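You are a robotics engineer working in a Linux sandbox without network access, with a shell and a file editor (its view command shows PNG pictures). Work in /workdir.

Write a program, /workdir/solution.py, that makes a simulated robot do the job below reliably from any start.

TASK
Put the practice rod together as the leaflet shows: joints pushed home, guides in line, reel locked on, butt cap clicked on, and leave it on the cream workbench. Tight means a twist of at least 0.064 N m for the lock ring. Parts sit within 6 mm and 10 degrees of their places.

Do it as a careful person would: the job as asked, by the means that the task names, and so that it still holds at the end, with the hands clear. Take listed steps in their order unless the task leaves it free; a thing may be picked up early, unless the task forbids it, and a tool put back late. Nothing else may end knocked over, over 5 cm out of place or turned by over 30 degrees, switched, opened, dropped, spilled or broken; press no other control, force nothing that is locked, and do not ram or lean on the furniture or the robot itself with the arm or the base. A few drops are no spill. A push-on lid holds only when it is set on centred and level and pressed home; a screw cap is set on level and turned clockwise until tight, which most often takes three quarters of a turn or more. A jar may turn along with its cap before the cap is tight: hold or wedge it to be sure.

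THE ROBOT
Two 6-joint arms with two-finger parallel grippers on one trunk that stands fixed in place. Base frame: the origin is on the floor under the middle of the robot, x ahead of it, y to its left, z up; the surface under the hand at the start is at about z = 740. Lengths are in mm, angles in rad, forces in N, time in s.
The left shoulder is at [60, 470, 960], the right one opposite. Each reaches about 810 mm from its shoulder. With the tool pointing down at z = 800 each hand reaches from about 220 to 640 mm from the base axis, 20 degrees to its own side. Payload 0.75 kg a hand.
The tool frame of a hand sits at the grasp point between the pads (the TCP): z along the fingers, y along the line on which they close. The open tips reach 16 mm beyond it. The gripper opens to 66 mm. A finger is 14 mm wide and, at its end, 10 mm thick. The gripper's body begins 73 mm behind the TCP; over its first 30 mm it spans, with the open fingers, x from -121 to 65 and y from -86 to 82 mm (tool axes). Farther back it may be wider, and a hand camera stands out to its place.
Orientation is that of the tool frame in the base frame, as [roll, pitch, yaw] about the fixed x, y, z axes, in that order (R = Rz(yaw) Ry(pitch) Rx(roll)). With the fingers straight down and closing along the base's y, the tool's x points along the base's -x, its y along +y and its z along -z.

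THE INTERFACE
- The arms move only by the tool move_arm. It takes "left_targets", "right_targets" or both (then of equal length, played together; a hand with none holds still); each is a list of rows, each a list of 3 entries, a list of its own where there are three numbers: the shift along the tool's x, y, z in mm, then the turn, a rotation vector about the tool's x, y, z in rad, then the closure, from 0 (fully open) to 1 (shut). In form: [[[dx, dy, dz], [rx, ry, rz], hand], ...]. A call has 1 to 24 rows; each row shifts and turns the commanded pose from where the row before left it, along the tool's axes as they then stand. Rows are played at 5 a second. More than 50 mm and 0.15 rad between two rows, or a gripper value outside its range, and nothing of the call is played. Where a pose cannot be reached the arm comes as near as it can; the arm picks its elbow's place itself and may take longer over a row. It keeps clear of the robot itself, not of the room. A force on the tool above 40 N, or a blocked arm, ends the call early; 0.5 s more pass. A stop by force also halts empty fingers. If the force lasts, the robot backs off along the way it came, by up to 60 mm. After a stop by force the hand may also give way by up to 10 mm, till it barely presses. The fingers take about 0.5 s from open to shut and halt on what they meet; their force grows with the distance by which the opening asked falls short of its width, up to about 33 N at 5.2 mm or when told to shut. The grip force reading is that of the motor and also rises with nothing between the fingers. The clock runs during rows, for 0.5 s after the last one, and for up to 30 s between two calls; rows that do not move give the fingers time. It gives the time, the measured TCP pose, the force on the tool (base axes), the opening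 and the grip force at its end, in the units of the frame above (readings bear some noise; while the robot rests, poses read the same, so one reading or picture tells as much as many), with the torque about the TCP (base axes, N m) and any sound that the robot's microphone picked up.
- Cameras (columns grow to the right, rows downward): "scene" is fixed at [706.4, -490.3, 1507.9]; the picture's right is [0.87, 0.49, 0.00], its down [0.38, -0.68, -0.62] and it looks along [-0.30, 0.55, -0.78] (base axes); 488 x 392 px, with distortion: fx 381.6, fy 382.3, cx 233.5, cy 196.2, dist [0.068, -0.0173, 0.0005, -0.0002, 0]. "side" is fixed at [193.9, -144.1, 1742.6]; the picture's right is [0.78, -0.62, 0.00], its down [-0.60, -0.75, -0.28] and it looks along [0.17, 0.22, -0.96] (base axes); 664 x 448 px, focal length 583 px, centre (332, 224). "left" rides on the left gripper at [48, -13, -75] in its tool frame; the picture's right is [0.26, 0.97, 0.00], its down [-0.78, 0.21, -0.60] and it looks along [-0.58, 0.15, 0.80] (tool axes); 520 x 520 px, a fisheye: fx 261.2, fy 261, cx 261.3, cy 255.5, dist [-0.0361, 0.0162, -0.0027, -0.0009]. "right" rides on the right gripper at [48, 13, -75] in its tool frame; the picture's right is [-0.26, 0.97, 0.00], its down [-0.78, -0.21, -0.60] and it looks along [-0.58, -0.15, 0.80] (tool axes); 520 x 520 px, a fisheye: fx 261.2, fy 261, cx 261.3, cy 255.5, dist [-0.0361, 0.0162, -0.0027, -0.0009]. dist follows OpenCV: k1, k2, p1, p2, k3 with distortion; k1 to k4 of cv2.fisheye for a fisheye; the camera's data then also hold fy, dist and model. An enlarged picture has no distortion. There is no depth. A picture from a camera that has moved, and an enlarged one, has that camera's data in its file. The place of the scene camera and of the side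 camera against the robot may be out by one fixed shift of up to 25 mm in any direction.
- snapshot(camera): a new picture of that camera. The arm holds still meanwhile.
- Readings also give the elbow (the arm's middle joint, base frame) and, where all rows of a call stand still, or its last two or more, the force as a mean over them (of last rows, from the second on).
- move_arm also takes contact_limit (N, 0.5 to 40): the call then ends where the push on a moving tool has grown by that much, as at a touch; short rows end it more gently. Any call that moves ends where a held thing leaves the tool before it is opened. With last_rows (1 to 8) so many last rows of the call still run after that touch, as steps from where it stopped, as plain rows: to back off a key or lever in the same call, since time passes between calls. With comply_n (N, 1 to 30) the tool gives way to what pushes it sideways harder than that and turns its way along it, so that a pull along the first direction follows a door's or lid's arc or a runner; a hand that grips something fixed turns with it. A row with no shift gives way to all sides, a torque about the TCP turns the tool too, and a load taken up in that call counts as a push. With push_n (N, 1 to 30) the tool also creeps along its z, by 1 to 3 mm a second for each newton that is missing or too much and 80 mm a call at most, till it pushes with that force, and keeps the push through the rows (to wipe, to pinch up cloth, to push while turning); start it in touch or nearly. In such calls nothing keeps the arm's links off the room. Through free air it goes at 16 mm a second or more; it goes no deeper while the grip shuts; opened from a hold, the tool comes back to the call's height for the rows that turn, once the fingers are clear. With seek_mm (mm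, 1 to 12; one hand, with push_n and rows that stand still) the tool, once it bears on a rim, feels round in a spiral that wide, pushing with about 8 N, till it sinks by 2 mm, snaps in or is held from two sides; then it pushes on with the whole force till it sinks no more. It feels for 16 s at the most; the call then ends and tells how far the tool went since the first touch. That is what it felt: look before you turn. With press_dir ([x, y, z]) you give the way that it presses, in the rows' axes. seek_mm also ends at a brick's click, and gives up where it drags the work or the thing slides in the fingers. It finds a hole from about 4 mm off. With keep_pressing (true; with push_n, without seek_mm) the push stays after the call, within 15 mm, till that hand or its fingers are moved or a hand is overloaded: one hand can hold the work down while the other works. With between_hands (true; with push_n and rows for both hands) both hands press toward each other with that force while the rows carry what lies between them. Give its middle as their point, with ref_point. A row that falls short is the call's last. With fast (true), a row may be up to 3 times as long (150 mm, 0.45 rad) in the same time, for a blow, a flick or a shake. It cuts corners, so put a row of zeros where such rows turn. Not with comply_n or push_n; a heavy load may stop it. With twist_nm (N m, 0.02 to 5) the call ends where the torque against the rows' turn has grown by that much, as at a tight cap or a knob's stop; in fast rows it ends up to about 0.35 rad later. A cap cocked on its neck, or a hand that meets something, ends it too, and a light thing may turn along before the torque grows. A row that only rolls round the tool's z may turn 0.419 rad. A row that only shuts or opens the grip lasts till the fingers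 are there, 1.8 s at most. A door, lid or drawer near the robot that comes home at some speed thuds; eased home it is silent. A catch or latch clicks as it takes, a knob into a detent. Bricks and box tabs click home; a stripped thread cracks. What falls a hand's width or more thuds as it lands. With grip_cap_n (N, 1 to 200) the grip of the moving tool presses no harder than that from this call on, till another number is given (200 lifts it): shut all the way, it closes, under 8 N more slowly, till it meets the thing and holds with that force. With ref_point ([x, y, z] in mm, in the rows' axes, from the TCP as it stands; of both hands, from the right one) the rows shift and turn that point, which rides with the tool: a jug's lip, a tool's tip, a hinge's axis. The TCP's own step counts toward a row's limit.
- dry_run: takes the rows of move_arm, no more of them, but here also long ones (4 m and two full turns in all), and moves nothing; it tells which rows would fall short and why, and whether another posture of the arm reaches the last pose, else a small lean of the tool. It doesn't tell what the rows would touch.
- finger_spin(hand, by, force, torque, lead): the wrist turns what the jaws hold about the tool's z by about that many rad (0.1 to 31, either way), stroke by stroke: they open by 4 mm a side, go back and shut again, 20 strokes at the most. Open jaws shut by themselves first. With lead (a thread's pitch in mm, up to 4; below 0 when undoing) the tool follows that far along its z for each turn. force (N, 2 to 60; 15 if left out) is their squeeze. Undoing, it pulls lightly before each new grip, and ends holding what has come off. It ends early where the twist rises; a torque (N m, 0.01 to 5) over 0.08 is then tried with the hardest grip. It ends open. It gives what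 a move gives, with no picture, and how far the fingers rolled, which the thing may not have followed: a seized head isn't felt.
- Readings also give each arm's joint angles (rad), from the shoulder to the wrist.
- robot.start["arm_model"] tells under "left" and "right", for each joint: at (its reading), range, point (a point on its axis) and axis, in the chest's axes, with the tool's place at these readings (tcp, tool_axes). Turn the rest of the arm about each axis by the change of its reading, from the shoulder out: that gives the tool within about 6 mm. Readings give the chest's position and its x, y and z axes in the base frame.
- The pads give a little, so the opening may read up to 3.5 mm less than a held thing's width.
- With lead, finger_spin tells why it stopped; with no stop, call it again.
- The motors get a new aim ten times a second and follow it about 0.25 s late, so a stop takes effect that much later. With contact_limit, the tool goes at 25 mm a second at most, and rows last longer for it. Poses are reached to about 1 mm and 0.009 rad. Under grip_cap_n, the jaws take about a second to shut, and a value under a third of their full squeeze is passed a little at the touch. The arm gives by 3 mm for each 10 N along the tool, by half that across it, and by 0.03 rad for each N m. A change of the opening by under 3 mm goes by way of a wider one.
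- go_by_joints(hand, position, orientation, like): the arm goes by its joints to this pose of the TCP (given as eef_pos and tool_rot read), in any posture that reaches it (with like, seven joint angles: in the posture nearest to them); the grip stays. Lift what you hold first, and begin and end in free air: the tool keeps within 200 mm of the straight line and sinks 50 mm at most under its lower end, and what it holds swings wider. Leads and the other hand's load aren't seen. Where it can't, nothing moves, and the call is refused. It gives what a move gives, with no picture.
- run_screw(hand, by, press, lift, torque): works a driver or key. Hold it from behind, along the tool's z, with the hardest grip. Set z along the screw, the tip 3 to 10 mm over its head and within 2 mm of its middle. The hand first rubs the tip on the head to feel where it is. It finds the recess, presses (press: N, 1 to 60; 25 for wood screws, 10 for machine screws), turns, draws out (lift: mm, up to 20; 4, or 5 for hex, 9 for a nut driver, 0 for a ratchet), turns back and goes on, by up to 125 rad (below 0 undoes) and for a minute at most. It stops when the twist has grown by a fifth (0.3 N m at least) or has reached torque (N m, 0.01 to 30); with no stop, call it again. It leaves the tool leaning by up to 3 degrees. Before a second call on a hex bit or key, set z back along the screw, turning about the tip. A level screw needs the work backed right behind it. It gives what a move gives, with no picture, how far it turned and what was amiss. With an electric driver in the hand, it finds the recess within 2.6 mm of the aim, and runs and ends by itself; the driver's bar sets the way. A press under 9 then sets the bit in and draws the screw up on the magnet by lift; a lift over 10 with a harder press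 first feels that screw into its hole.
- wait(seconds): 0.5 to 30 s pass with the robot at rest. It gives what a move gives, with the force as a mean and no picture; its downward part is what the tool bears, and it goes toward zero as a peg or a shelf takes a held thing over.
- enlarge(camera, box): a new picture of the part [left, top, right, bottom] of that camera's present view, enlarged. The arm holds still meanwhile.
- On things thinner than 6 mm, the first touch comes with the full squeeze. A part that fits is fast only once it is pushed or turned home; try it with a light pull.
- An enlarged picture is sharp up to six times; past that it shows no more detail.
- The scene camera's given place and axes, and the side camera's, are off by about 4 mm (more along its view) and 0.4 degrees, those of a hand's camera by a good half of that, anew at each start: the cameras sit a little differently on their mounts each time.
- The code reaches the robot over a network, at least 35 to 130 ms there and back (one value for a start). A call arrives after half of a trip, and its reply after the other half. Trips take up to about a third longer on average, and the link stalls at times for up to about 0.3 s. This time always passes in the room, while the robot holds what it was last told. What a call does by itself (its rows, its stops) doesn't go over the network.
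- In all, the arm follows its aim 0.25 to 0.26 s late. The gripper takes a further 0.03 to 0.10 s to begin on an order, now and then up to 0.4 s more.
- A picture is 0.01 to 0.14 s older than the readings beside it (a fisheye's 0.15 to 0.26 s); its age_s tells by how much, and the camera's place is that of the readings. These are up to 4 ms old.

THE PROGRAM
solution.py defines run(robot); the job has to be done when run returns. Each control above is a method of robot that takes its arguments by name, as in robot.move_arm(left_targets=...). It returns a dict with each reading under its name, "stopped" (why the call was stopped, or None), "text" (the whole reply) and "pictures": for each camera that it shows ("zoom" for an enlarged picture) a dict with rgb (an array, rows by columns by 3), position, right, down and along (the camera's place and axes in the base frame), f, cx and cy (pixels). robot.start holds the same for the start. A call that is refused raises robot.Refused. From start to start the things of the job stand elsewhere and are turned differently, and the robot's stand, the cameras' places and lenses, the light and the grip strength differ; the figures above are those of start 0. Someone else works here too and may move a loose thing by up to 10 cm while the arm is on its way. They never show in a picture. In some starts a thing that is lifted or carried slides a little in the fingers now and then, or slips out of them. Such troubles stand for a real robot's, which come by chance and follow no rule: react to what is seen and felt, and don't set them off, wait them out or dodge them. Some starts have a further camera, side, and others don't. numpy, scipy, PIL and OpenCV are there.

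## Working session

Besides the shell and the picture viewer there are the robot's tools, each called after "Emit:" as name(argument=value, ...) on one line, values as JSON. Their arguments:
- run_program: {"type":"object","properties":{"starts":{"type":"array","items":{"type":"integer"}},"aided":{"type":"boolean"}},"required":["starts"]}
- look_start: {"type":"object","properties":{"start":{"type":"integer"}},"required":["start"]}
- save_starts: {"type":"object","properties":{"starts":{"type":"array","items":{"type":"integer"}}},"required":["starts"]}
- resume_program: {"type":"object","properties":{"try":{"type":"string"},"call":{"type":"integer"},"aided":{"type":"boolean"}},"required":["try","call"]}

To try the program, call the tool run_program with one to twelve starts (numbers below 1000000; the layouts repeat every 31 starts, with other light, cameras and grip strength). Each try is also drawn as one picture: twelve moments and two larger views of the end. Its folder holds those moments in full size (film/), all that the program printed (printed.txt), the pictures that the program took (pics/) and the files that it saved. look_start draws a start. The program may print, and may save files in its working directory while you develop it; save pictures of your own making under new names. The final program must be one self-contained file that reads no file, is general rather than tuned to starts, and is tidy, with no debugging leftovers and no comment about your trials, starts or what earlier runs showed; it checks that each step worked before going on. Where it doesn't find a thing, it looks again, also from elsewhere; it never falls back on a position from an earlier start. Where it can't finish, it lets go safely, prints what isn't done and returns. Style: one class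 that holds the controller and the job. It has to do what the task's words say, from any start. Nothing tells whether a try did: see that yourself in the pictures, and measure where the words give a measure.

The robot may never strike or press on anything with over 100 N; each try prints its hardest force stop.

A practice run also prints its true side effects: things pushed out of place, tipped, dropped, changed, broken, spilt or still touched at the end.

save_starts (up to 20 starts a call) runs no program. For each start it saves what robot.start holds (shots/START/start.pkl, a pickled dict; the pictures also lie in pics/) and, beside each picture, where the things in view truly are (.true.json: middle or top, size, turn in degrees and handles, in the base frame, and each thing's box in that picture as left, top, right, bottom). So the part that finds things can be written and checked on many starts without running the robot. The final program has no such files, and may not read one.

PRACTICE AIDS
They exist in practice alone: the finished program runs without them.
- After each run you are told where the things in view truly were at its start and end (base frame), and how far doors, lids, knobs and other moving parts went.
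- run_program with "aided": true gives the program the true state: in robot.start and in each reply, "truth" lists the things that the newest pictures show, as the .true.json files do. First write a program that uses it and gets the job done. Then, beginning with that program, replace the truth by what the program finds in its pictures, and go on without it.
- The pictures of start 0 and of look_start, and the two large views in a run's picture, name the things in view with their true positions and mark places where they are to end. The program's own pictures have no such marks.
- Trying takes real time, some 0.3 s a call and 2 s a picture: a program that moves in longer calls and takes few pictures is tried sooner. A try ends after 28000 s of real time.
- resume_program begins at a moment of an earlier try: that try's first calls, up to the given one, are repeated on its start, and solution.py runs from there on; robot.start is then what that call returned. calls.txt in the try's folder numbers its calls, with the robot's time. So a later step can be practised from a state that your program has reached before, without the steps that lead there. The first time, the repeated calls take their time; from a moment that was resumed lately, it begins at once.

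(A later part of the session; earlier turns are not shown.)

```bash
cd /workdir; wc -l src/*.py dev/*.py | tail -60; cat src/a_geom.py src/b_parts.py
```

```text
    13 dev/e19.py
    40 dev/e2.py
    13 dev/e20.py
    11 dev/e21.py
    18 dev/e22.py
    11 dev/e23.py
    23 dev/e3.py
    22 dev/e4.py
    32 dev/e5.py
    46 dev/e6.py
    21 dev/e7.py
    21 dev/e8.py
    21 dev/e9.py
    56 dev/fake.py
     4 dev/fakestub.py
   105 dev/lib0.py
     9 dev/reel.py
    11 dev/rolls.py
    16 dev/sh.py
    19 dev/stats.py
     5 dev/sub.py
    25 dev/t1.py
     9 dev/t10.py
    15 dev/t11.py
    26 dev/t12.py
    30 dev/t13.py
    12 dev/t14.py
    22 dev/t15.py
    21 dev/t16.py
    21 dev/t17.py
    45 dev/t18.py
    19 dev/t19.py
    55 dev/t2.py
    14 dev/t20.py
    11 dev/t21.py
     9 dev/t22.py
     8 dev/t23.py
    18 dev/t24.py
    13 dev/t25.py
     8 dev/t26.py
    13 dev/t27.py
    17 dev/t28.py
     9 dev/t29.py
     7 dev/t3.py
     7 dev/t30.py
    37 dev/t31.py
     7 dev/t32.py
    17 dev/t33.py
    18 dev/t34.py
    11 dev/t35.py
    10 dev/t36.py
    18 dev/t4.py
     8 dev/t5.py
    22 dev/t6.py
    11 dev/t7.py
    11 dev/t8.py
     7 dev/t9.py
    56 dev/x1.py
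    14 dev/x2.py
  3097 total
"""Puts the practice rod together with two arms, guided by the hand cameras."""
from functools import lru_cache, partial
from types import SimpleNamespace as Bag

import cv2
import numpy as np
from numpy.linalg import inv
from scipy.optimize import least_squares
from scipy.sparse.csgraph import dijkstra
from scipy.spatial import ConvexHull
from scipy.spatial.distance import cdist
from scipy.spatial.transform import Rotation

X, Y, Z = np.eye(3)
DEG = np.pi / 180


# ---------------------------------------------------------------- geometry

def rot(v):
    return Rotation.from_rotvec(v).as_matrix()


def turn(axis, a):
    c, s, R = np.cos(a), np.sin(a), np.eye(3)
    i, k = (axis + 1) % 3, (axis + 2) % 3
    R[i, i], R[i, k], R[k, i], R[k, k] = c, -s, s, c
    return R


def rotvec(R):
    return Rotation.from_matrix(R).as_rotvec()


def norm(v):
    return np.linalg.norm(v, axis=-1)


def unit(v):
    v = np.asarray(v, float)
    return v / (norm(v)[..., None] + 1e-12)


def pose(R=np.eye(3), p=(0, 0, 0)):
    T = np.eye(4)
    T[:3, :3], T[:3, 3] = R, p
    return T


def shift(*p):
    return pose(p=np.ravel(p))


def spin(v, about=(0, 0, 0)):
    """The turn by rotation vector v about a point."""
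    R = rot(v)
    return pose(R, about - R @ about)


def at(T, P):
    return np.asarray(P, float) @ T[:3, :3].T + T[:3, 3]


def axes_xz(x, z):
    """Axes with x as given and z as near to the given z as can be."""
    y = unit(np.cross(z, x))
    return np.column_stack([unit(x), y, np.cross(unit(x), y)])


def heading(a):
    return np.array([np.cos(a), np.sin(a), 0.0])


def wrap(a):
    return (a + np.pi) % (2 * np.pi) - np.pi


# --------------------------------------------------------------- the parts

# Ranges of log(R/G), log(B/G) and log(brightest channel).
COLOURS = {
    'red': ((0.85, 9), (-0.45, 0.6), (4.4, 9)),
    'yellow': ((-0.05, 0.38), (-9, -0.85), (4.3, 9)),
    'green': ((-9, -0.2), (-9, -0.2), (3.6, 9)),
    'blue': ((-9, -0.1), (0.33, 9), (3.8, 9)),
    'white': ((-0.1, 0.25), (-0.42, 0.1), (4.8, 9)),
    'brown': ((0.42, 1.0), (-0.62, 0.0), (3.3, 5.15)),
    'grey': ((-0.05, 0.3), (-0.4, 0.1), (3.7, 4.95)),
    'cork': ((0.2, 0.45), (-0.7, -0.33), (4.6, 9)),
    'teal': ((-9, -0.08), (-0.1, 0.33), (3.0, 9)),
    'black': ((-0.3, 0.45), (-0.5, 0.3), (0, 4.45)),
}


def lathe(parts, rims=(), T=np.eye(4), bore=0):
    """A solid turned about x, from parts (s0, s1, r0, r1, colour) and rims (s, r) that show as lines."""
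    return Bag(kind='lathe', parts=parts, rims=rims, T=T, bore=bore,
               s=np.ravel([p[:2] for p in parts]), r=np.ravel([p[2:4] for p in parts]))


def wire(points, gauge):
    return Bag(kind='wire', points=np.array(points, float), gauge=gauge)


def hull(corners, colour=None):
    corners = np.array(corners, float)
    h = ConvexHull(corners)
    edges = [(*corners[np.intersect1d(h.simplices[i], h.simplices[j])], h.equations[[i, j]])
             for i in range(len(h.simplices)) for j in h.neighbors[i]
             if i < j and h.equations[i, :3] @ h.equations[j, :3] < 0.9999]
    return Bag(kind='hull', planes=h.equations, edges=edges, corners=corners, colour=colour)


def box(xs, ys, zs, colour=None):
    return hull([(x, y, z) for x in xs for y in ys for z in zs], colour)


def placed(shape, T):
    """A copy of a shape, moved by T."""
    return [lathe(s.parts, s.rims, T @ s.T, s.bore) if s.kind == 'lathe' else
            wire(at(T, s.points), s.gauge) if s.kind == 'wire' else hull(at(T, s.corners), s.colour) for s in shape]


def fingers(width):
    """Both fingers in the tool's frame."""
    corners = [(5.4, -0.2, 16.4), (5, 2.6, 16.4), (32, 6.6, -56), (32, 7, -90), (32, 52, -90), (32, 50, -56), (24, 42, -42)]
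    return [hull([(3.3 + k * x, side * (width / 2 + y), z) for x, y, z in corners for k in (-1, 1)], 'black')
            for side in (-1, 1)]


def finger_outline(width):
    """The fingers' edges that stand out against the room in the hand camera's picture."""
    corners = np.array([(-22.8, 5.6, -45), (-1.84, 0, 16.2), (8.44, 0, 16.2), (7.97, 2.4, 16.2), (13.5, 12.7, -10)])
    line = np.vstack([np.linspace(a, b, n, endpoint=False) for a, b, n in zip(corners, corners[1:], (20, 8, 1, 12))])
    return [wire((line + Y * width / 2) * [1, side, 1], 0) for side in (-1, 1)]


# A rod part's frame: origin at its thin end, x toward the butt, z toward the guides.
# Radii of spigot, blank (thin and thick end) and ferrule; places and height of the guides.
SECTIONS = {
    'red': Bag(spigot=1.0, blank=(1.3, 2.0), ferrule=3.65, guides=(60, 126), height=7.0),
    'yellow': Bag(spigot=1.85, blank=(1.9, 2.7), ferrule=4.2, guides=(60, 126), height=8.3),
    'green': Bag(spigot=2.4, blank=(2.5, 3.3), ferrule=4.7, guides=(100,), height=9.6),
    'blue': Bag(spigot=2.9, blank=(3.0, 3.75), ferrule=5.2, guides=(100,), height=13.5),
    'white': Bag(spigot=3.45, blank=(3.5, 4.2), ferrule=5.8, guides=(100,), height=15.0),
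}
SPIGOT, LENGTH, BUTT, DOT = 24.0, 200.0, 277.0, 1.22
PITCH = LENGTH - SPIGOT


def blank_radius(name, s):
    if name == 'butt':
        return 3.8 + 0.01 * (s - SPIGOT)
    k = SECTIONS[name]
    return float(np.interp(s, (SPIGOT, 150, 176.5), (*k.blank, k.ferrule)))


def section(name):
    k = SECTIONS[name]
    start = 13 if name == 'red' else SPIGOT
    parts = [(0, 1.3, k.spigot - 0.8, k.spigot, None), (1.3, start, k.spigot, k.spigot, None if name == 'red' else 'grey')]
    rims = [(0, k.spigot - 0.8), (start, k.spigot), (176.5, k.ferrule), (LENGTH, k.ferrule)]
    cuts = [start, *[g + d for g in k.guides for d in (-18.7, -7.5, 7.5, 17.5)], 150, 176.5]
    for i, (a, b) in enumerate(zip(cuts, cuts[1:])):
        wrapped = i % 2 and b < 150
        parts.append((a, b, *[blank_radius(name, s) + 0.2 * wrapped for s in (a, b)], name if wrapped else 'brown'))
    parts.append((176.5, LENGTH, k.ferrule, k.ferrule, name))
    shape, a = [lathe(parts, rims)], np.linspace(-np.pi, np.pi, 17)
    for g in k.guides:
        snake = k.height < 10
        r = (k.height - (0 if snake else 2.3)) / 2
        z = blank_radius(name, g) + k.height - r + r * np.cos(a)
        shape.append(wire(np.column_stack([g + snake * 2.1 * a, r * np.sin(a), z]), 0.3 if snake else 0.7))
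    return shape


def butt():
    cork = [(56, 7.4), (65, 8.9), (90, 11.1), (110, 12.2), (130, 12.4), (155, 11.7), (166, 11.8), (180, 12.7)]
    front = lathe([(0, 1.5, 2.9, 3.78, None), (1.5, 24, 3.78, 3.78, 'grey'), (24, 52, 3.8, 4.1, 'brown'), (52, 56, 5.45, 5.45, None),
                   *[(a, b, ra, rb, 'cork') for (a, ra), (b, rb) in zip(cork, cork[1:])], (180, 185, 10.2, 10.2, None)],
                  [(0, 2.9), (24, 3.8), (52, 4.1), (56, 7.4), (180, 12.7), (185, 10.2)])
    seat = lathe([(185, 246, 8, 8, 'brown'), (246, 266, 7.9, 7.9, None), (266, 276, 5.9, 5.9, None), (276, 277, 5.9, 4.7, None)],
                 [(246, 8), (266, 7.9), (277, 4.7)])
    return [seat, front, box((180.4, 185), (-8.1, 8.1), (8.1, 11.9)), box((185.3, 189.1), (-8.3, 8.3), (4.3, 12))]


def reel():
    """Origin in the middle of the foot's sole, x along the foot, y toward the handle, z toward the spool."""
    drum = lathe([(-17, -11.6, 19.9, 19.9, None), (-11, 13, 30.35, 30.35, None), (13, 13.8, 27, 27, None), (13.8, 18.9, 30, 30, 'teal')],
                 [(-17, 19.9), (-11.05, 23.1), (-11, 30.35), (13, 30.35), (13.8, 30), (18.9, 30), (18.95, 24), (21.9, 6.1)],
                 pose(axes_xz(Y, Z), HUB))
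    foot = [(i * x, k * 5.8, z) for x, z in ((TOE, 0), (TOE, 1), (20, 2.6), (6.4, 3.8)) for i in (-1, 1) for k in (-1, 1)]
    return [drum, hull(foot, 'teal'), box((-6.4, 6.4), (-4.7, 4.7), (3.8, 12.9), 'teal')]


# Ring and cap have their origin in the mouth, with x toward the top.
HUB, TOE = 42.7 * Z, 31.2
SEATED = shift(217.1, 0, 8.2)
THREAD, LOCKED, CAPPED, LEAD = 249.7, 243.7, 264.3, 1.5 / (2 * np.pi)
AROUND = np.array([(x, y, z) for x in (0, 18) for y in (-14, 14) for z in (-14, 14)])
SHAPES = {**{name: section(name) for name in SECTIONS}, 'butt': butt(), 'reel': reel(),
          'ring': [lathe([(0, 16, 14.2, 14.2, None)], [(0, 14.2), (4.7, 14.2), (16, 14.1), (16.05, 9.6)], bore=8.4)],
          'cap': [lathe([(0, 9, 11, 13.5, 'black'), (9, 16, 13.5, 13.5, 'black'), (16, 20, 13.5, 11, 'black')], [(0, 11), (20, 11)])]}
ORDER = (*SECTIONS, 'butt')

# How the sections lie in their rest, whose origin is between the middles of their axes.
BENCH, RESTING = 740.0, 764.0
SLOTS = {name: pose(axes_xz(way * X, guides), (-100 * way, y, 0)) for name, y, way, guides in (
    ('yellow', -68, 1, Y), ('blue', -34, 1, -Z), ('red', 0, 1, -Y), ('white', 34, -1, Y), ('green', 68, -1, -Y))}
SHAPES['rest'] = [solid for name, T in SLOTS.items() for solid in placed(SHAPES[name], T)]


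def pattern(name):
    """What a lying thing shows from above: colours, each with its points about the thing's middle."""
    def row(places, aside=(0,)):
        return np.array([(x, y) for x in places for y in aside], float)

    def circle(r, a=np.arange(0, 360, 36)):
        return r * np.column_stack([np.cos(np.multiply(a, DEG)), np.sin(np.multiply(a, DEG))])

    if name in SECTIONS:
        wraps = [g + d for g in SECTIONS[name].guides for d in (-113, -87)]
        return [(name, row((82, 88, 94))), (name, row(wraps)), ('thing', row(range(-95, 76, 17))), ('brown', row((-66, 50, 60, 68)))]
    if name == 'rest':
        return [(name, at(T, np.outer((183, 193), X))[:, :2]) for name, T in SLOTS.items()] + [
            ('plain', row((-130, 130), (-60, 0, 60))), ('thing', row((-85, 0, 85), (-80, 0, 80)))]
    if name == 'butt':
        return [('brown', row((-106, -96, 58, 72, 86, 100))), ('cork', row(range(-60, 40, 16))), ('thing', row(range(-132, 135, 24))),
                ('plain', row((-125, -110, 115, 130), (-30, 30)))]
    if name == 'reel':
        return [('teal', np.vstack([circle(24), circle(12)])), ('thing', row((-28, -18, 18, 28), (41,))),
                ('plain', circle(50, range(165, 376, 30))), ('plain', row((-50, 50), (41,)))]
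    return [('black' if name == 'cap' else 'thing', circle(5)), ('thing', circle(10)), ('plain', circle(35))]
```

```bash
cd /workdir; cat src/c_vis.py
```

```text
# ------------------------------------------------------------------ vision

CELL = 2.5
FLOOR = np.moveaxis(np.mgrid[150:760:CELL, -660:660:CELL, BENCH:BENCH + 1][..., 0], 0, -1)


def project(view, P):
    """Pixels of points P (any leading shape) given in the frame that view.T stands in."""
    C = (P - view.T[:3, 3]) @ view.T[:3, :3]
    x, y, z, k = C[..., 0], C[..., 1], C[..., 2], view.dist
    if view.model == 'fisheye':
        r = np.hypot(x, y) + 1e-9
        t = np.minimum(np.arctan2(r, z), 1.5)
        t2 = t * t
        s = t * (1 + t2 * (k[0] + t2 * (k[1] + t2 * (k[2] + t2 * k[3])))) / r
    else:
        s = 1 / np.maximum(z, 1.0)
        if k is not None:
            r2 = np.minimum((x * x + y * y) * s * s, 2.0)
            s = s * (1 + r2 * (k[0] + r2 * k[1]))
    return np.stack([x * s, y * s], -1) * view.f + view.c


def sight_lines(view, uv):
    """Directions in which the pixels uv look."""
    x = (np.asarray(uv, float) - view.c) / view.f
    d, k = norm(x)[..., None] + 1e-9, view.dist
    t = d.copy()
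    for _ in range(6 if k is not None else 0):
        t = d / (1 + k[0] * t ** 2 + k[1] * t ** 4)
    if view.model != 'fisheye':
        t = np.arctan(t)
    return np.concatenate([x / d * np.sin(t), np.cos(t)], -1) @ view.T[:3, :3].T


def make_view(pic, T=None):
    if T is None:
        u, _, vt = np.linalg.svd(np.column_stack([pic['right'], pic['down'], pic['along']]))
        T = pose(u @ vt, pic['position'])
    return Bag(rgb=np.asarray(pic['rgb'], np.float32), T=T, model=pic.get('model'), dist=pic.get('dist'),
               f=np.array([pic['f'], pic.get('fy', pic['f'])]), c=np.array([pic['cx'], pic['cy']]), maps={})


def in_view(view, uv, margin=3):
    h, w = view.rgb.shape[:2]
    ok = (uv.min(-1) > margin) & (uv[..., 0] < w - 1 - margin) & (uv[..., 1] < h - 1 - margin)
    return ok & (norm(uv - view.c) < 272 - margin) if view.model == 'fisheye' else ok


def sample(image, uv):
    uv = np.asarray(uv, np.float32)
    flat = uv.reshape(-1, uv.shape[-2], 2)
    return cv2.remap(image, flat, None, cv2.INTER_LINEAR).reshape(uv.shape[:-1] + image.shape[2:])


def plain_bench(view):
    """How much each pixel is smooth, and of the tone that the bright part of the bench has."""
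    R, G, B = np.moveaxis(np.log(cv2.GaussianBlur(view.rgb, (0, 0), 0.8) + 10), 2, 0)
    tone = np.dstack([R - G, B - G, G])
    slope = np.hypot(*[cv2.Sobel(G, -1, *d, scale=1 / 8) for d in ((1, 0), (0, 1))])
    uv = project(view, FLOOR[70:170:3, 60:-60:3].reshape(-1, 3))
    tones = sample(tone, np.vstack([uv[in_view(view, uv)], view.c])[None])[0]
    usual = np.median(tones[tones[:, 2] >= np.percentile(tones[:, 2], 65)], 0)
    return np.clip(2.5 - slope / 0.02, 0, 1) * np.clip(3 - norm((tone - usual) / [0.06, 0.09, 0.35]), 0, 1)


def layer(view, name, blur=0):
    """How much each pixel has a colour; under 'edge', the edges' strength and doubled direction."""
    if (name, blur) not in view.maps:
        if blur:
            out = cv2.GaussianBlur(layer(view, name), (0, 0), blur)
        elif name == 'edge':
            image = cv2.GaussianBlur(np.sqrt(view.rgb + 6), (0, 0), 0.7)
            gx, gy = (cv2.Sobel(image, -1, *d, scale=1 / 8) for d in ((1, 0), (0, 1)))
            xx, yy, xy = (gx * gx).sum(2), (gy * gy).sum(2), (gx * gy).sum(2)
            size = np.sqrt(xx + yy) + 1e-6
            out = np.dstack([xx - yy, 2 * xy]) / (size * (size + 0.6))[..., None]
        elif name == 'thing':
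            out = 1 - layer(view, 'plain')
        elif name == 'plain':
            out = plain_bench(view)
        else:
            R, G, B = np.moveaxis(cv2.GaussianBlur(view.rgb, (0, 0), 0.6) + 6, 2, 0)
            out = np.ones_like(R)
            features = np.log(R / G), np.log(B / G), np.log(np.maximum(np.maximum(R, G), B))
            for value, (low, high), soft in zip(features, COLOURS[name], (0.1, 0.12, 0.25)):
                out *= np.clip(np.minimum(value - low, high - value) / soft + 0.5, 0, 1)
        view.maps[name, blur] = out.astype(np.float32)
    return view.maps[name, blur]


def hides(solid, eye, P):
    """Whether a solid stands between the eye and each of the points P."""
    if solid.kind == 'wire':
        return np.zeros(len(P), bool)
    way = unit(eye - P)
    if solid.kind == 'hull':
        height = P @ solid.planes[:, :3].T + solid.planes[:, 3] + 0.05
        rate = way @ solid.planes[:, :3].T + 1e-9
        enter = np.where(rate < 0, -height / rate, 0).max(1)
        return np.maximum(enter, 0) < np.where(rate > 0, -height / rate, norm(eye - P)[:, None]).min(1)
    Q = at(inv(solid.T), P[:, None] + way[:, None] * np.geomspace(0.6, 130, 30)[:, None])
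    r = np.hypot(Q[..., 1], Q[..., 2])
    return ((r >= solid.bore) & (r < np.interp(Q[..., 0], solid.s, solid.r, 0, 0) - 0.1)).any(1)


def solid_marks(solid, eye, step):
    """Rows of (point, direction, weight) on a solid's edges, and of (point, colour) on its skin."""
    edges, skin = [], []

    def along(a, b):
        n = max(1, int(round(norm(b - a) / step)))
        return a + np.outer((np.arange(n) + 0.5) / n, b - a)

    if solid.kind == 'wire':
        P, D = (solid.points[1:] + solid.points[:-1]) / 2, np.diff(solid.points, axis=0)
        return [(P + side * solid.gauge * unit(np.cross(D, eye - P)), D, 0.5) for side in (-1, 1)], []
    if solid.kind == 'hull':
        for a, b, planes in solid.edges:
            facing = (planes[:, :3] @ eye + planes[:, 3] > 0).sum()
            if facing:
                edges.append((along(a, b), b - a, 1.0 if facing == 1 else 0.3))
                skin.append((along(a, b) + 1.5 * unit(solid.corners.mean(0) - (a + b) / 2) + 2 * unit(eye - a), solid.colour))
        return edges, skin
    e = at(inv(solid.T), eye)
    out, facing = np.hypot(e[1], e[2]) + 1e-6, np.arctan2(e[2], e[1])

    def round_(s, r, a):
        return at(solid.T, np.stack(np.broadcast_arrays(s, r * np.cos(a), r * np.sin(a)), -1))

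    def circle(s, r):
        a = np.linspace(0, 2 * np.pi, max(10, int(6.3 * r / step)), endpoint=False) + facing
        return round_(s, r, a), round_(s, r, a + 0.01) - round_(s, r, a - 0.01)

    before = None
    for s0, s1, r0, r1, colour in solid.parts:
        touch = np.arccos(np.clip((r0 + (r1 - r0) / (s1 - s0) * (e[0] - s0)) / out, -1, 1))
        for side in (-1, 1):
            if 0 < touch < np.pi:
                a, b = (round_(s, r, facing + side * touch) for s, r in ((s0, r0), (s1, r1)))
                edges.append((along(a, b), b - a, 1.0))
                skin.append((along(*(round_(s, r + 0.2, facing + side * 0.5) for s, r in ((s0, r0), (s1, r1)))), colour))
            if before and before[:2] == (s0, r0) and abs(touch - before[2]) * r0 > 2 * step:
                a = facing + side * np.linspace(touch, before[2], int(abs(touch - before[2]) * r0 / step))
                edges.append((round_(s0, r0, a), round_(s0, r0, a + 0.01) - round_(s0, r0, a - 0.01), 1.0))
                inside = round_(s0, 0.85 * r0, a)
                skin.append((inside + 2 * r0 * unit(eye - inside), colour))
        before = s1, r1, touch
    for s, r in solid.rims:
        edges.append((*circle(s, r), 1.0))
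    return edges, skin


def marks(view, shape, T, screens, step):
    """The edge and skin points of a shape at pose T that the view can see, in the shape's frame."""
    eye = at(inv(T), view.T[:3, 3])
    edges, skin = [], []
    for solid in shape:
        e, k = solid_marks(solid, eye, step)
        edges += [np.column_stack([P, unit(D) * np.ones_like(P), np.full(len(P), w)]) for P, D, w in e]
        skin += [np.column_stack([P, np.full(len(P), list(COLOURS).index(c))]) for P, c in k if c]

    def visible(rows):
        P = rows[:, :3]
        seen = in_view(view, project(view, at(T, P)))
        for place, solids in ((T, shape), *screens):
            M = inv(place) @ T
            for solid in solids:
                seen &= ~hides(solid, at(M, eye), at(M, P))
        return rows[seen]

    edges = visible(np.vstack(edges))
    ends = project(view, at(T, [edges[:, :3], edges[:, :3] + step * edges[:, 3:6]]))
    edges[:, 6] *= np.clip(norm(ends[1] - ends[0]) / 3.5, 0.05, 1)
    return edges, visible(np.vstack(skin + [np.zeros((0, 4))]))


def edge_normals(view, edges, T):
    P = at(T, edges[:, :3])
    uv = project(view, P)
    t = unit(project(view, P + 0.1 * edges[:, 3:6] @ T[:3, :3].T) - uv)
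    return uv, np.column_stack([-t[:, 1], t[:, 0]])


def likeness(view, edges, skin, T, poses, blur):
    """For each of many poses near T: how well the edges, and how well the colours, are met."""
    def pixels(rows):
        return project(view, rows[:, :3] @ poses[:, :3, :3].transpose(0, 2, 1) + poses[:, None, :3, 3])

    if not len(edges):
        return np.zeros((2, len(poses)))
    n = edge_normals(view, edges, T)[1]
    doubled = np.column_stack([n[:, 0] ** 2 - n[:, 1] ** 2, 2 * n[:, 0] * n[:, 1]]) * edges[:, 6:]
    lines = (sample(layer(view, 'edge', blur), pixels(edges)) * doubled).sum((1, 2)) / edges[:, 6].sum()
    colour, total = np.zeros(len(poses)), 1e-9
    for k in np.unique(skin[:, 3]):
        rows = skin[skin[:, 3] == k]
        weight = np.sqrt(len(rows))
        colour += weight * sample(layer(view, list(COLOURS)[int(k)], blur), pixels(rows)).mean(1)
        total += weight
    return np.array([lines, colour / total])


def edge_offsets(view, uv, n, reach):
    """How far along n the nearest strong edge lies from each pixel, and how sure that is."""
    d = np.linspace(-1.5 * reach, 1.5 * reach, 25)
    line = uv[:, None] + n[:, None] * d[:, None]
    t = n[:, None, ::-1] * [1, -1]
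    slope = sum(sample(view.rgb, line + k * t + 0.7 * n[:, None]) - sample(view.rgb, line + k * t - 0.7 * n[:, None])
                for k in (-1, 0, 1))
    size = norm(slope) / 3
    peak = np.zeros_like(size, bool)
    peak[:, 1:-1] = (size[:, 1:-1] >= size[:, :-2]) & (size[:, 1:-1] > size[:, 2:])
    worth = peak * size / (size + 20) * np.exp(-0.5 * (d / reach) ** 2)
    i = np.clip(worth.argmax(1), 1, len(d) - 2)
    a, b, c = (size[np.arange(len(i)), i + k] for k in (-1, 0, 1))
    fine = np.clip((a - c) / (2 * np.minimum(a - 2 * b + c, -1e-6)), -1, 1)
    gain = np.clip(np.sqrt(90 / (sample(view.rgb, uv[None])[0].mean(1) + 8)), 1, 2)
    return d[i] + fine * (d[1] - d[0]), peak.any(1) * np.clip((gain * b - 6) / 14, 0, 1)


def nudger(frame, spread):
    """Makes motions from rows of six numbers, in units of `spread`: mm along, then degrees about, a frame's axes."""
    spread = np.array(spread, float) * [1, 1, 1, DEG, DEG, DEG]

    def motions(z):
        M = np.tile(np.eye(4), (len(z), 1, 1))
        M[:, :3, :3], M[:, :3, 3] = rot(z[:, 3:] * spread[3:]), z[:, :3] * spread[:3]
        return frame @ M @ inv(frame)

    return motions


def hunt(sightings, step):
    """A random search on blurred colours and edges.

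    A sighting holds a view, a shape, its poses as a function of the numbers sought, and what may screen it.
    """
    z, root, dice = np.zeros(6), np.eye(6), np.random.default_rng(0)
    for turn in range(12):
        trials = np.vstack([z, z + dice.standard_normal((800 if turn < 2 else 250, 6)) @ root.T])
        score = -0.002 * (trials ** 2).sum(1)
        if turn % 3 == 0:
            seen = [marks(view, shape, poses(z[None])[0], screens, 2 * step) for view, shape, poses, screens in sightings]
        for (view, _, poses, _), (edges, skin) in zip(sightings, seen):
            if len(edges):
                M = poses(trials)
                P = edges[::4, :3] @ M[:60, :3, :3].transpose(0, 2, 1) + M[:60, None, :3, 3]
                blur = int(2 ** np.clip(np.round(np.log2(0.3 * np.sqrt(project(view, P).var(0).mean()) + 1e-3)), 0, 4))
                lines, colour = likeness(view, edges, skin, M[0], M, blur)
                score += (np.sqrt(blur) * lines + colour) / len(sightings)
        best = trials[np.argsort(-score)[:20]]
        z = best.mean(0)
        root = np.linalg.cholesky(0.8 * np.cov(best.T) + 0.2 * root @ root.T + 1e-9 * np.eye(6))
    return z


def polish(sightings, z, step, slacks=(1.2, 1.0, 0.8, 0.6, 0.5, 0.4, 0.4)):
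    """Least squares on the edges. Gives the numbers found and, for each sighting, how well it is met."""
    for turn, slack in enumerate(slacks):
        H, g, results = np.eye(len(z)), -z, []
        nearby = [poses(z + np.vstack([0 * z, 1e-3 * H])) for _, _, poses, _ in sightings]
        if turn % 3 == 0:
            seen = [marks(view, shape, M[0], screens, step) for (view, shape, _, screens), M in zip(sightings, nearby)]
        for (view, *_), M, (edges, skin) in zip(sightings, nearby, seen):
            results.append(Bag(T=M[0], edges=0.0, colour=0.0, count=edges[:, 6].sum()))
            if not len(edges):
                continue
            uv, n = edge_normals(view, edges, M[0])
            scale = view.f[0] / norm(at(M[0], edges[:, :3]) - view.T[:3, 3]).mean()
            reach = slack * max(2.5, scale)
            d, sure = edge_offsets(view, uv, n, reach)
            J = ((project(view, edges[:, :3] @ M[1:, :3, :3].transpose(0, 2, 1) + M[1:, None, :3, 3]) - uv) * n).sum(2).T
            w = edges[:, 6] * sure / (1 + (d / (0.5 * reach)) ** 2) / max(0.7, 0.25 * scale) ** 2
            H, g = H + 1e6 * J.T @ (J * w[:, None]), g + 1e3 * J.T @ (w * d)
            results[-1].edges = (edges[:, 6] * sure * (abs(d) < 1.2 * reach)).sum() / results[-1].count
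            if turn == len(slacks) - 1:
                results[-1].colour = likeness(view, edges, skin, M[0], M[:1], 1)[1, 0]
        z = z + np.linalg.solve(H, g)
    return z, results


def fit(view, shape, T, frame, spread, screens=(), step=2.0):
    """Moves a shape from pose T, which is in doubt by `spread` in `frame`, till it lies on its image."""
    motions = nudger(frame, spread)
    sightings = [(view, shape, lambda z: motions(z) @ T, screens)]
    found = polish(sightings, hunt(sightings, step), step)[1][0]
    found.edges *= min(1, found.count / max(10, 0.6 * marks(view, shape, T, screens, step)[0][:, 6].sum()))
    return found


def first_good(fits, enough=0.78):
    """The first of some fits whose edges are met well enough, else the best of them."""
    tried = []
    for found in fits:
        tried.append(found)
        if found.edges > enough:
            break
    return max(tried, key=lambda found: found.edges)


def find_dot(view, name, T, s, slide):
    """The slide and the roll that bring the dot at s of a rod part at T onto the dot in the picture, or None."""
    cuts = (25, 33, 43) if s < 100 else (166, 176.5, 190)
    blank = [lathe([(a, b, blank_radius(name, a), blank_radius(name, b), None) for a, b in zip(cuts, cuts[1:])])]
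    aside = nudger(T @ shift(s, 0, 0), (0.01, 0.5, 0.5, 0.01, 0.5, 0.5))
    T = polish([(view, blank, lambda z: aside(z) @ T, ())], np.zeros(6), 0.5, (0.6, 0.4, 0.3, 0.25))[1][0].T
    eye, r, a = at(inv(T), view.T[:3, 3]), blank_radius(name, s), np.linspace(0, 2 * np.pi, 25)
    rolls = [roll for roll in np.arange(-30, 31, 2) * DEG if np.cos(roll - np.arctan2(-eye[1], eye[2])) > 0.3]
    if not rolls:
        return None
    trials = np.array([T @ shift(s + d, 0, 0) @ pose(turn(0, roll)) for roll in rolls for d in np.arange(-slide, slide, 0.4)])
    rim = np.column_stack([DOT * np.cos(a), DOT * np.sin(a), np.full(len(a), r + 0.08)])
    P = np.vstack([rim[:-1:2] * [0.7, 0.7, 1], [(x, y, r) for x in (-1.6 * DOT, 1.6 * DOT) for y in (-0.5, 0, 0.5)]])
    uv = project(view, P @ trials[:, :3, :3].transpose(0, 2, 1) + trials[:, None, :3, 3])
    light = np.log(sample(view.rgb, uv)[..., 1] + 8)
    contrast = np.sort(light[:, :12])[:, :3].mean(1) - np.maximum(light[:, 12:15].mean(1), light[:, 15:].mean(1))
    contrast *= in_view(view, uv).all(1)
    M = trials[contrast.argmax()]
    around = nudger(M, (0.5, 0.01, 0.01, 8, 0.01, 0.01))
    found = polish([(view, [wire(rim, 0)], lambda z: around(z) @ M, ())], np.zeros(6), 1, (0.5, 0.4, 0.3, 0.25))[1][0]
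    log('   dot', contrast.max(), found.edges, rotvec((inv(T) @ found.T)[:3, :3])[0] / DEG, (inv(T) @ found.T)[0, 3])
    d = gap(shift(s, 0, 0), inv(T) @ found.T)
    return d[[0, 3]] if contrast.max() > 0.2 and found.edges > 0.45 else None


def from_above(view, colour, height):
    """A layer of the view as a map of the plane at a height over the bench."""
    uv = project(view, FLOOR + height * Z)
    return sample(layer(view, colour), uv) * in_view(view, uv)


def scan(view, name, height, count=3):
    """The level poses at which a thing's pattern is best met, with how well, the best first."""
    groups, yaws = pattern(name), np.arange(0, 360, {'ring': 360, 'cap': 360, 'reel': 10}.get(name, 3)) * DEG
    maps = {colour: from_above(view, colour, height) for colour, _ in groups}
    maps = {colour: cv2.dilate(m, np.ones((3, 3))) if colour in (*SECTIONS, 'brown') else m for colour, m in maps.items()}
    peaks = []
    for yaw in yaws:
        score = 1
        for colour, P in groups:
            cells = np.round(P @ turn(2, yaw)[:2, :2].T / CELL).astype(int)
            score *= 0.1 + 0.9 / len(P) * sum(np.roll(maps[colour], -cell, (0, 1)) for cell in cells)
        score = cv2.blur(score, (3, 3))
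        for _ in range(count):
            _, best, _, (k, i) = cv2.minMaxLoc(score)
            peaks.append((best ** (1 / len(groups)), pose(turn(2, yaw), FLOOR[i, k] + height * Z)))
            cv2.circle(score, (k, i), 12, 0, -1)
    chosen = []
    for score, T in sorted(peaks, key=lambda peak: -peak[0]):
        if all(norm(T[:3, 3] - M[:3, 3]) > 30 or T[:3, 0] @ M[:3, 0] < 0.7 for _, M in chosen):
            chosen.append((score, T))
    return chosen[:count]
```

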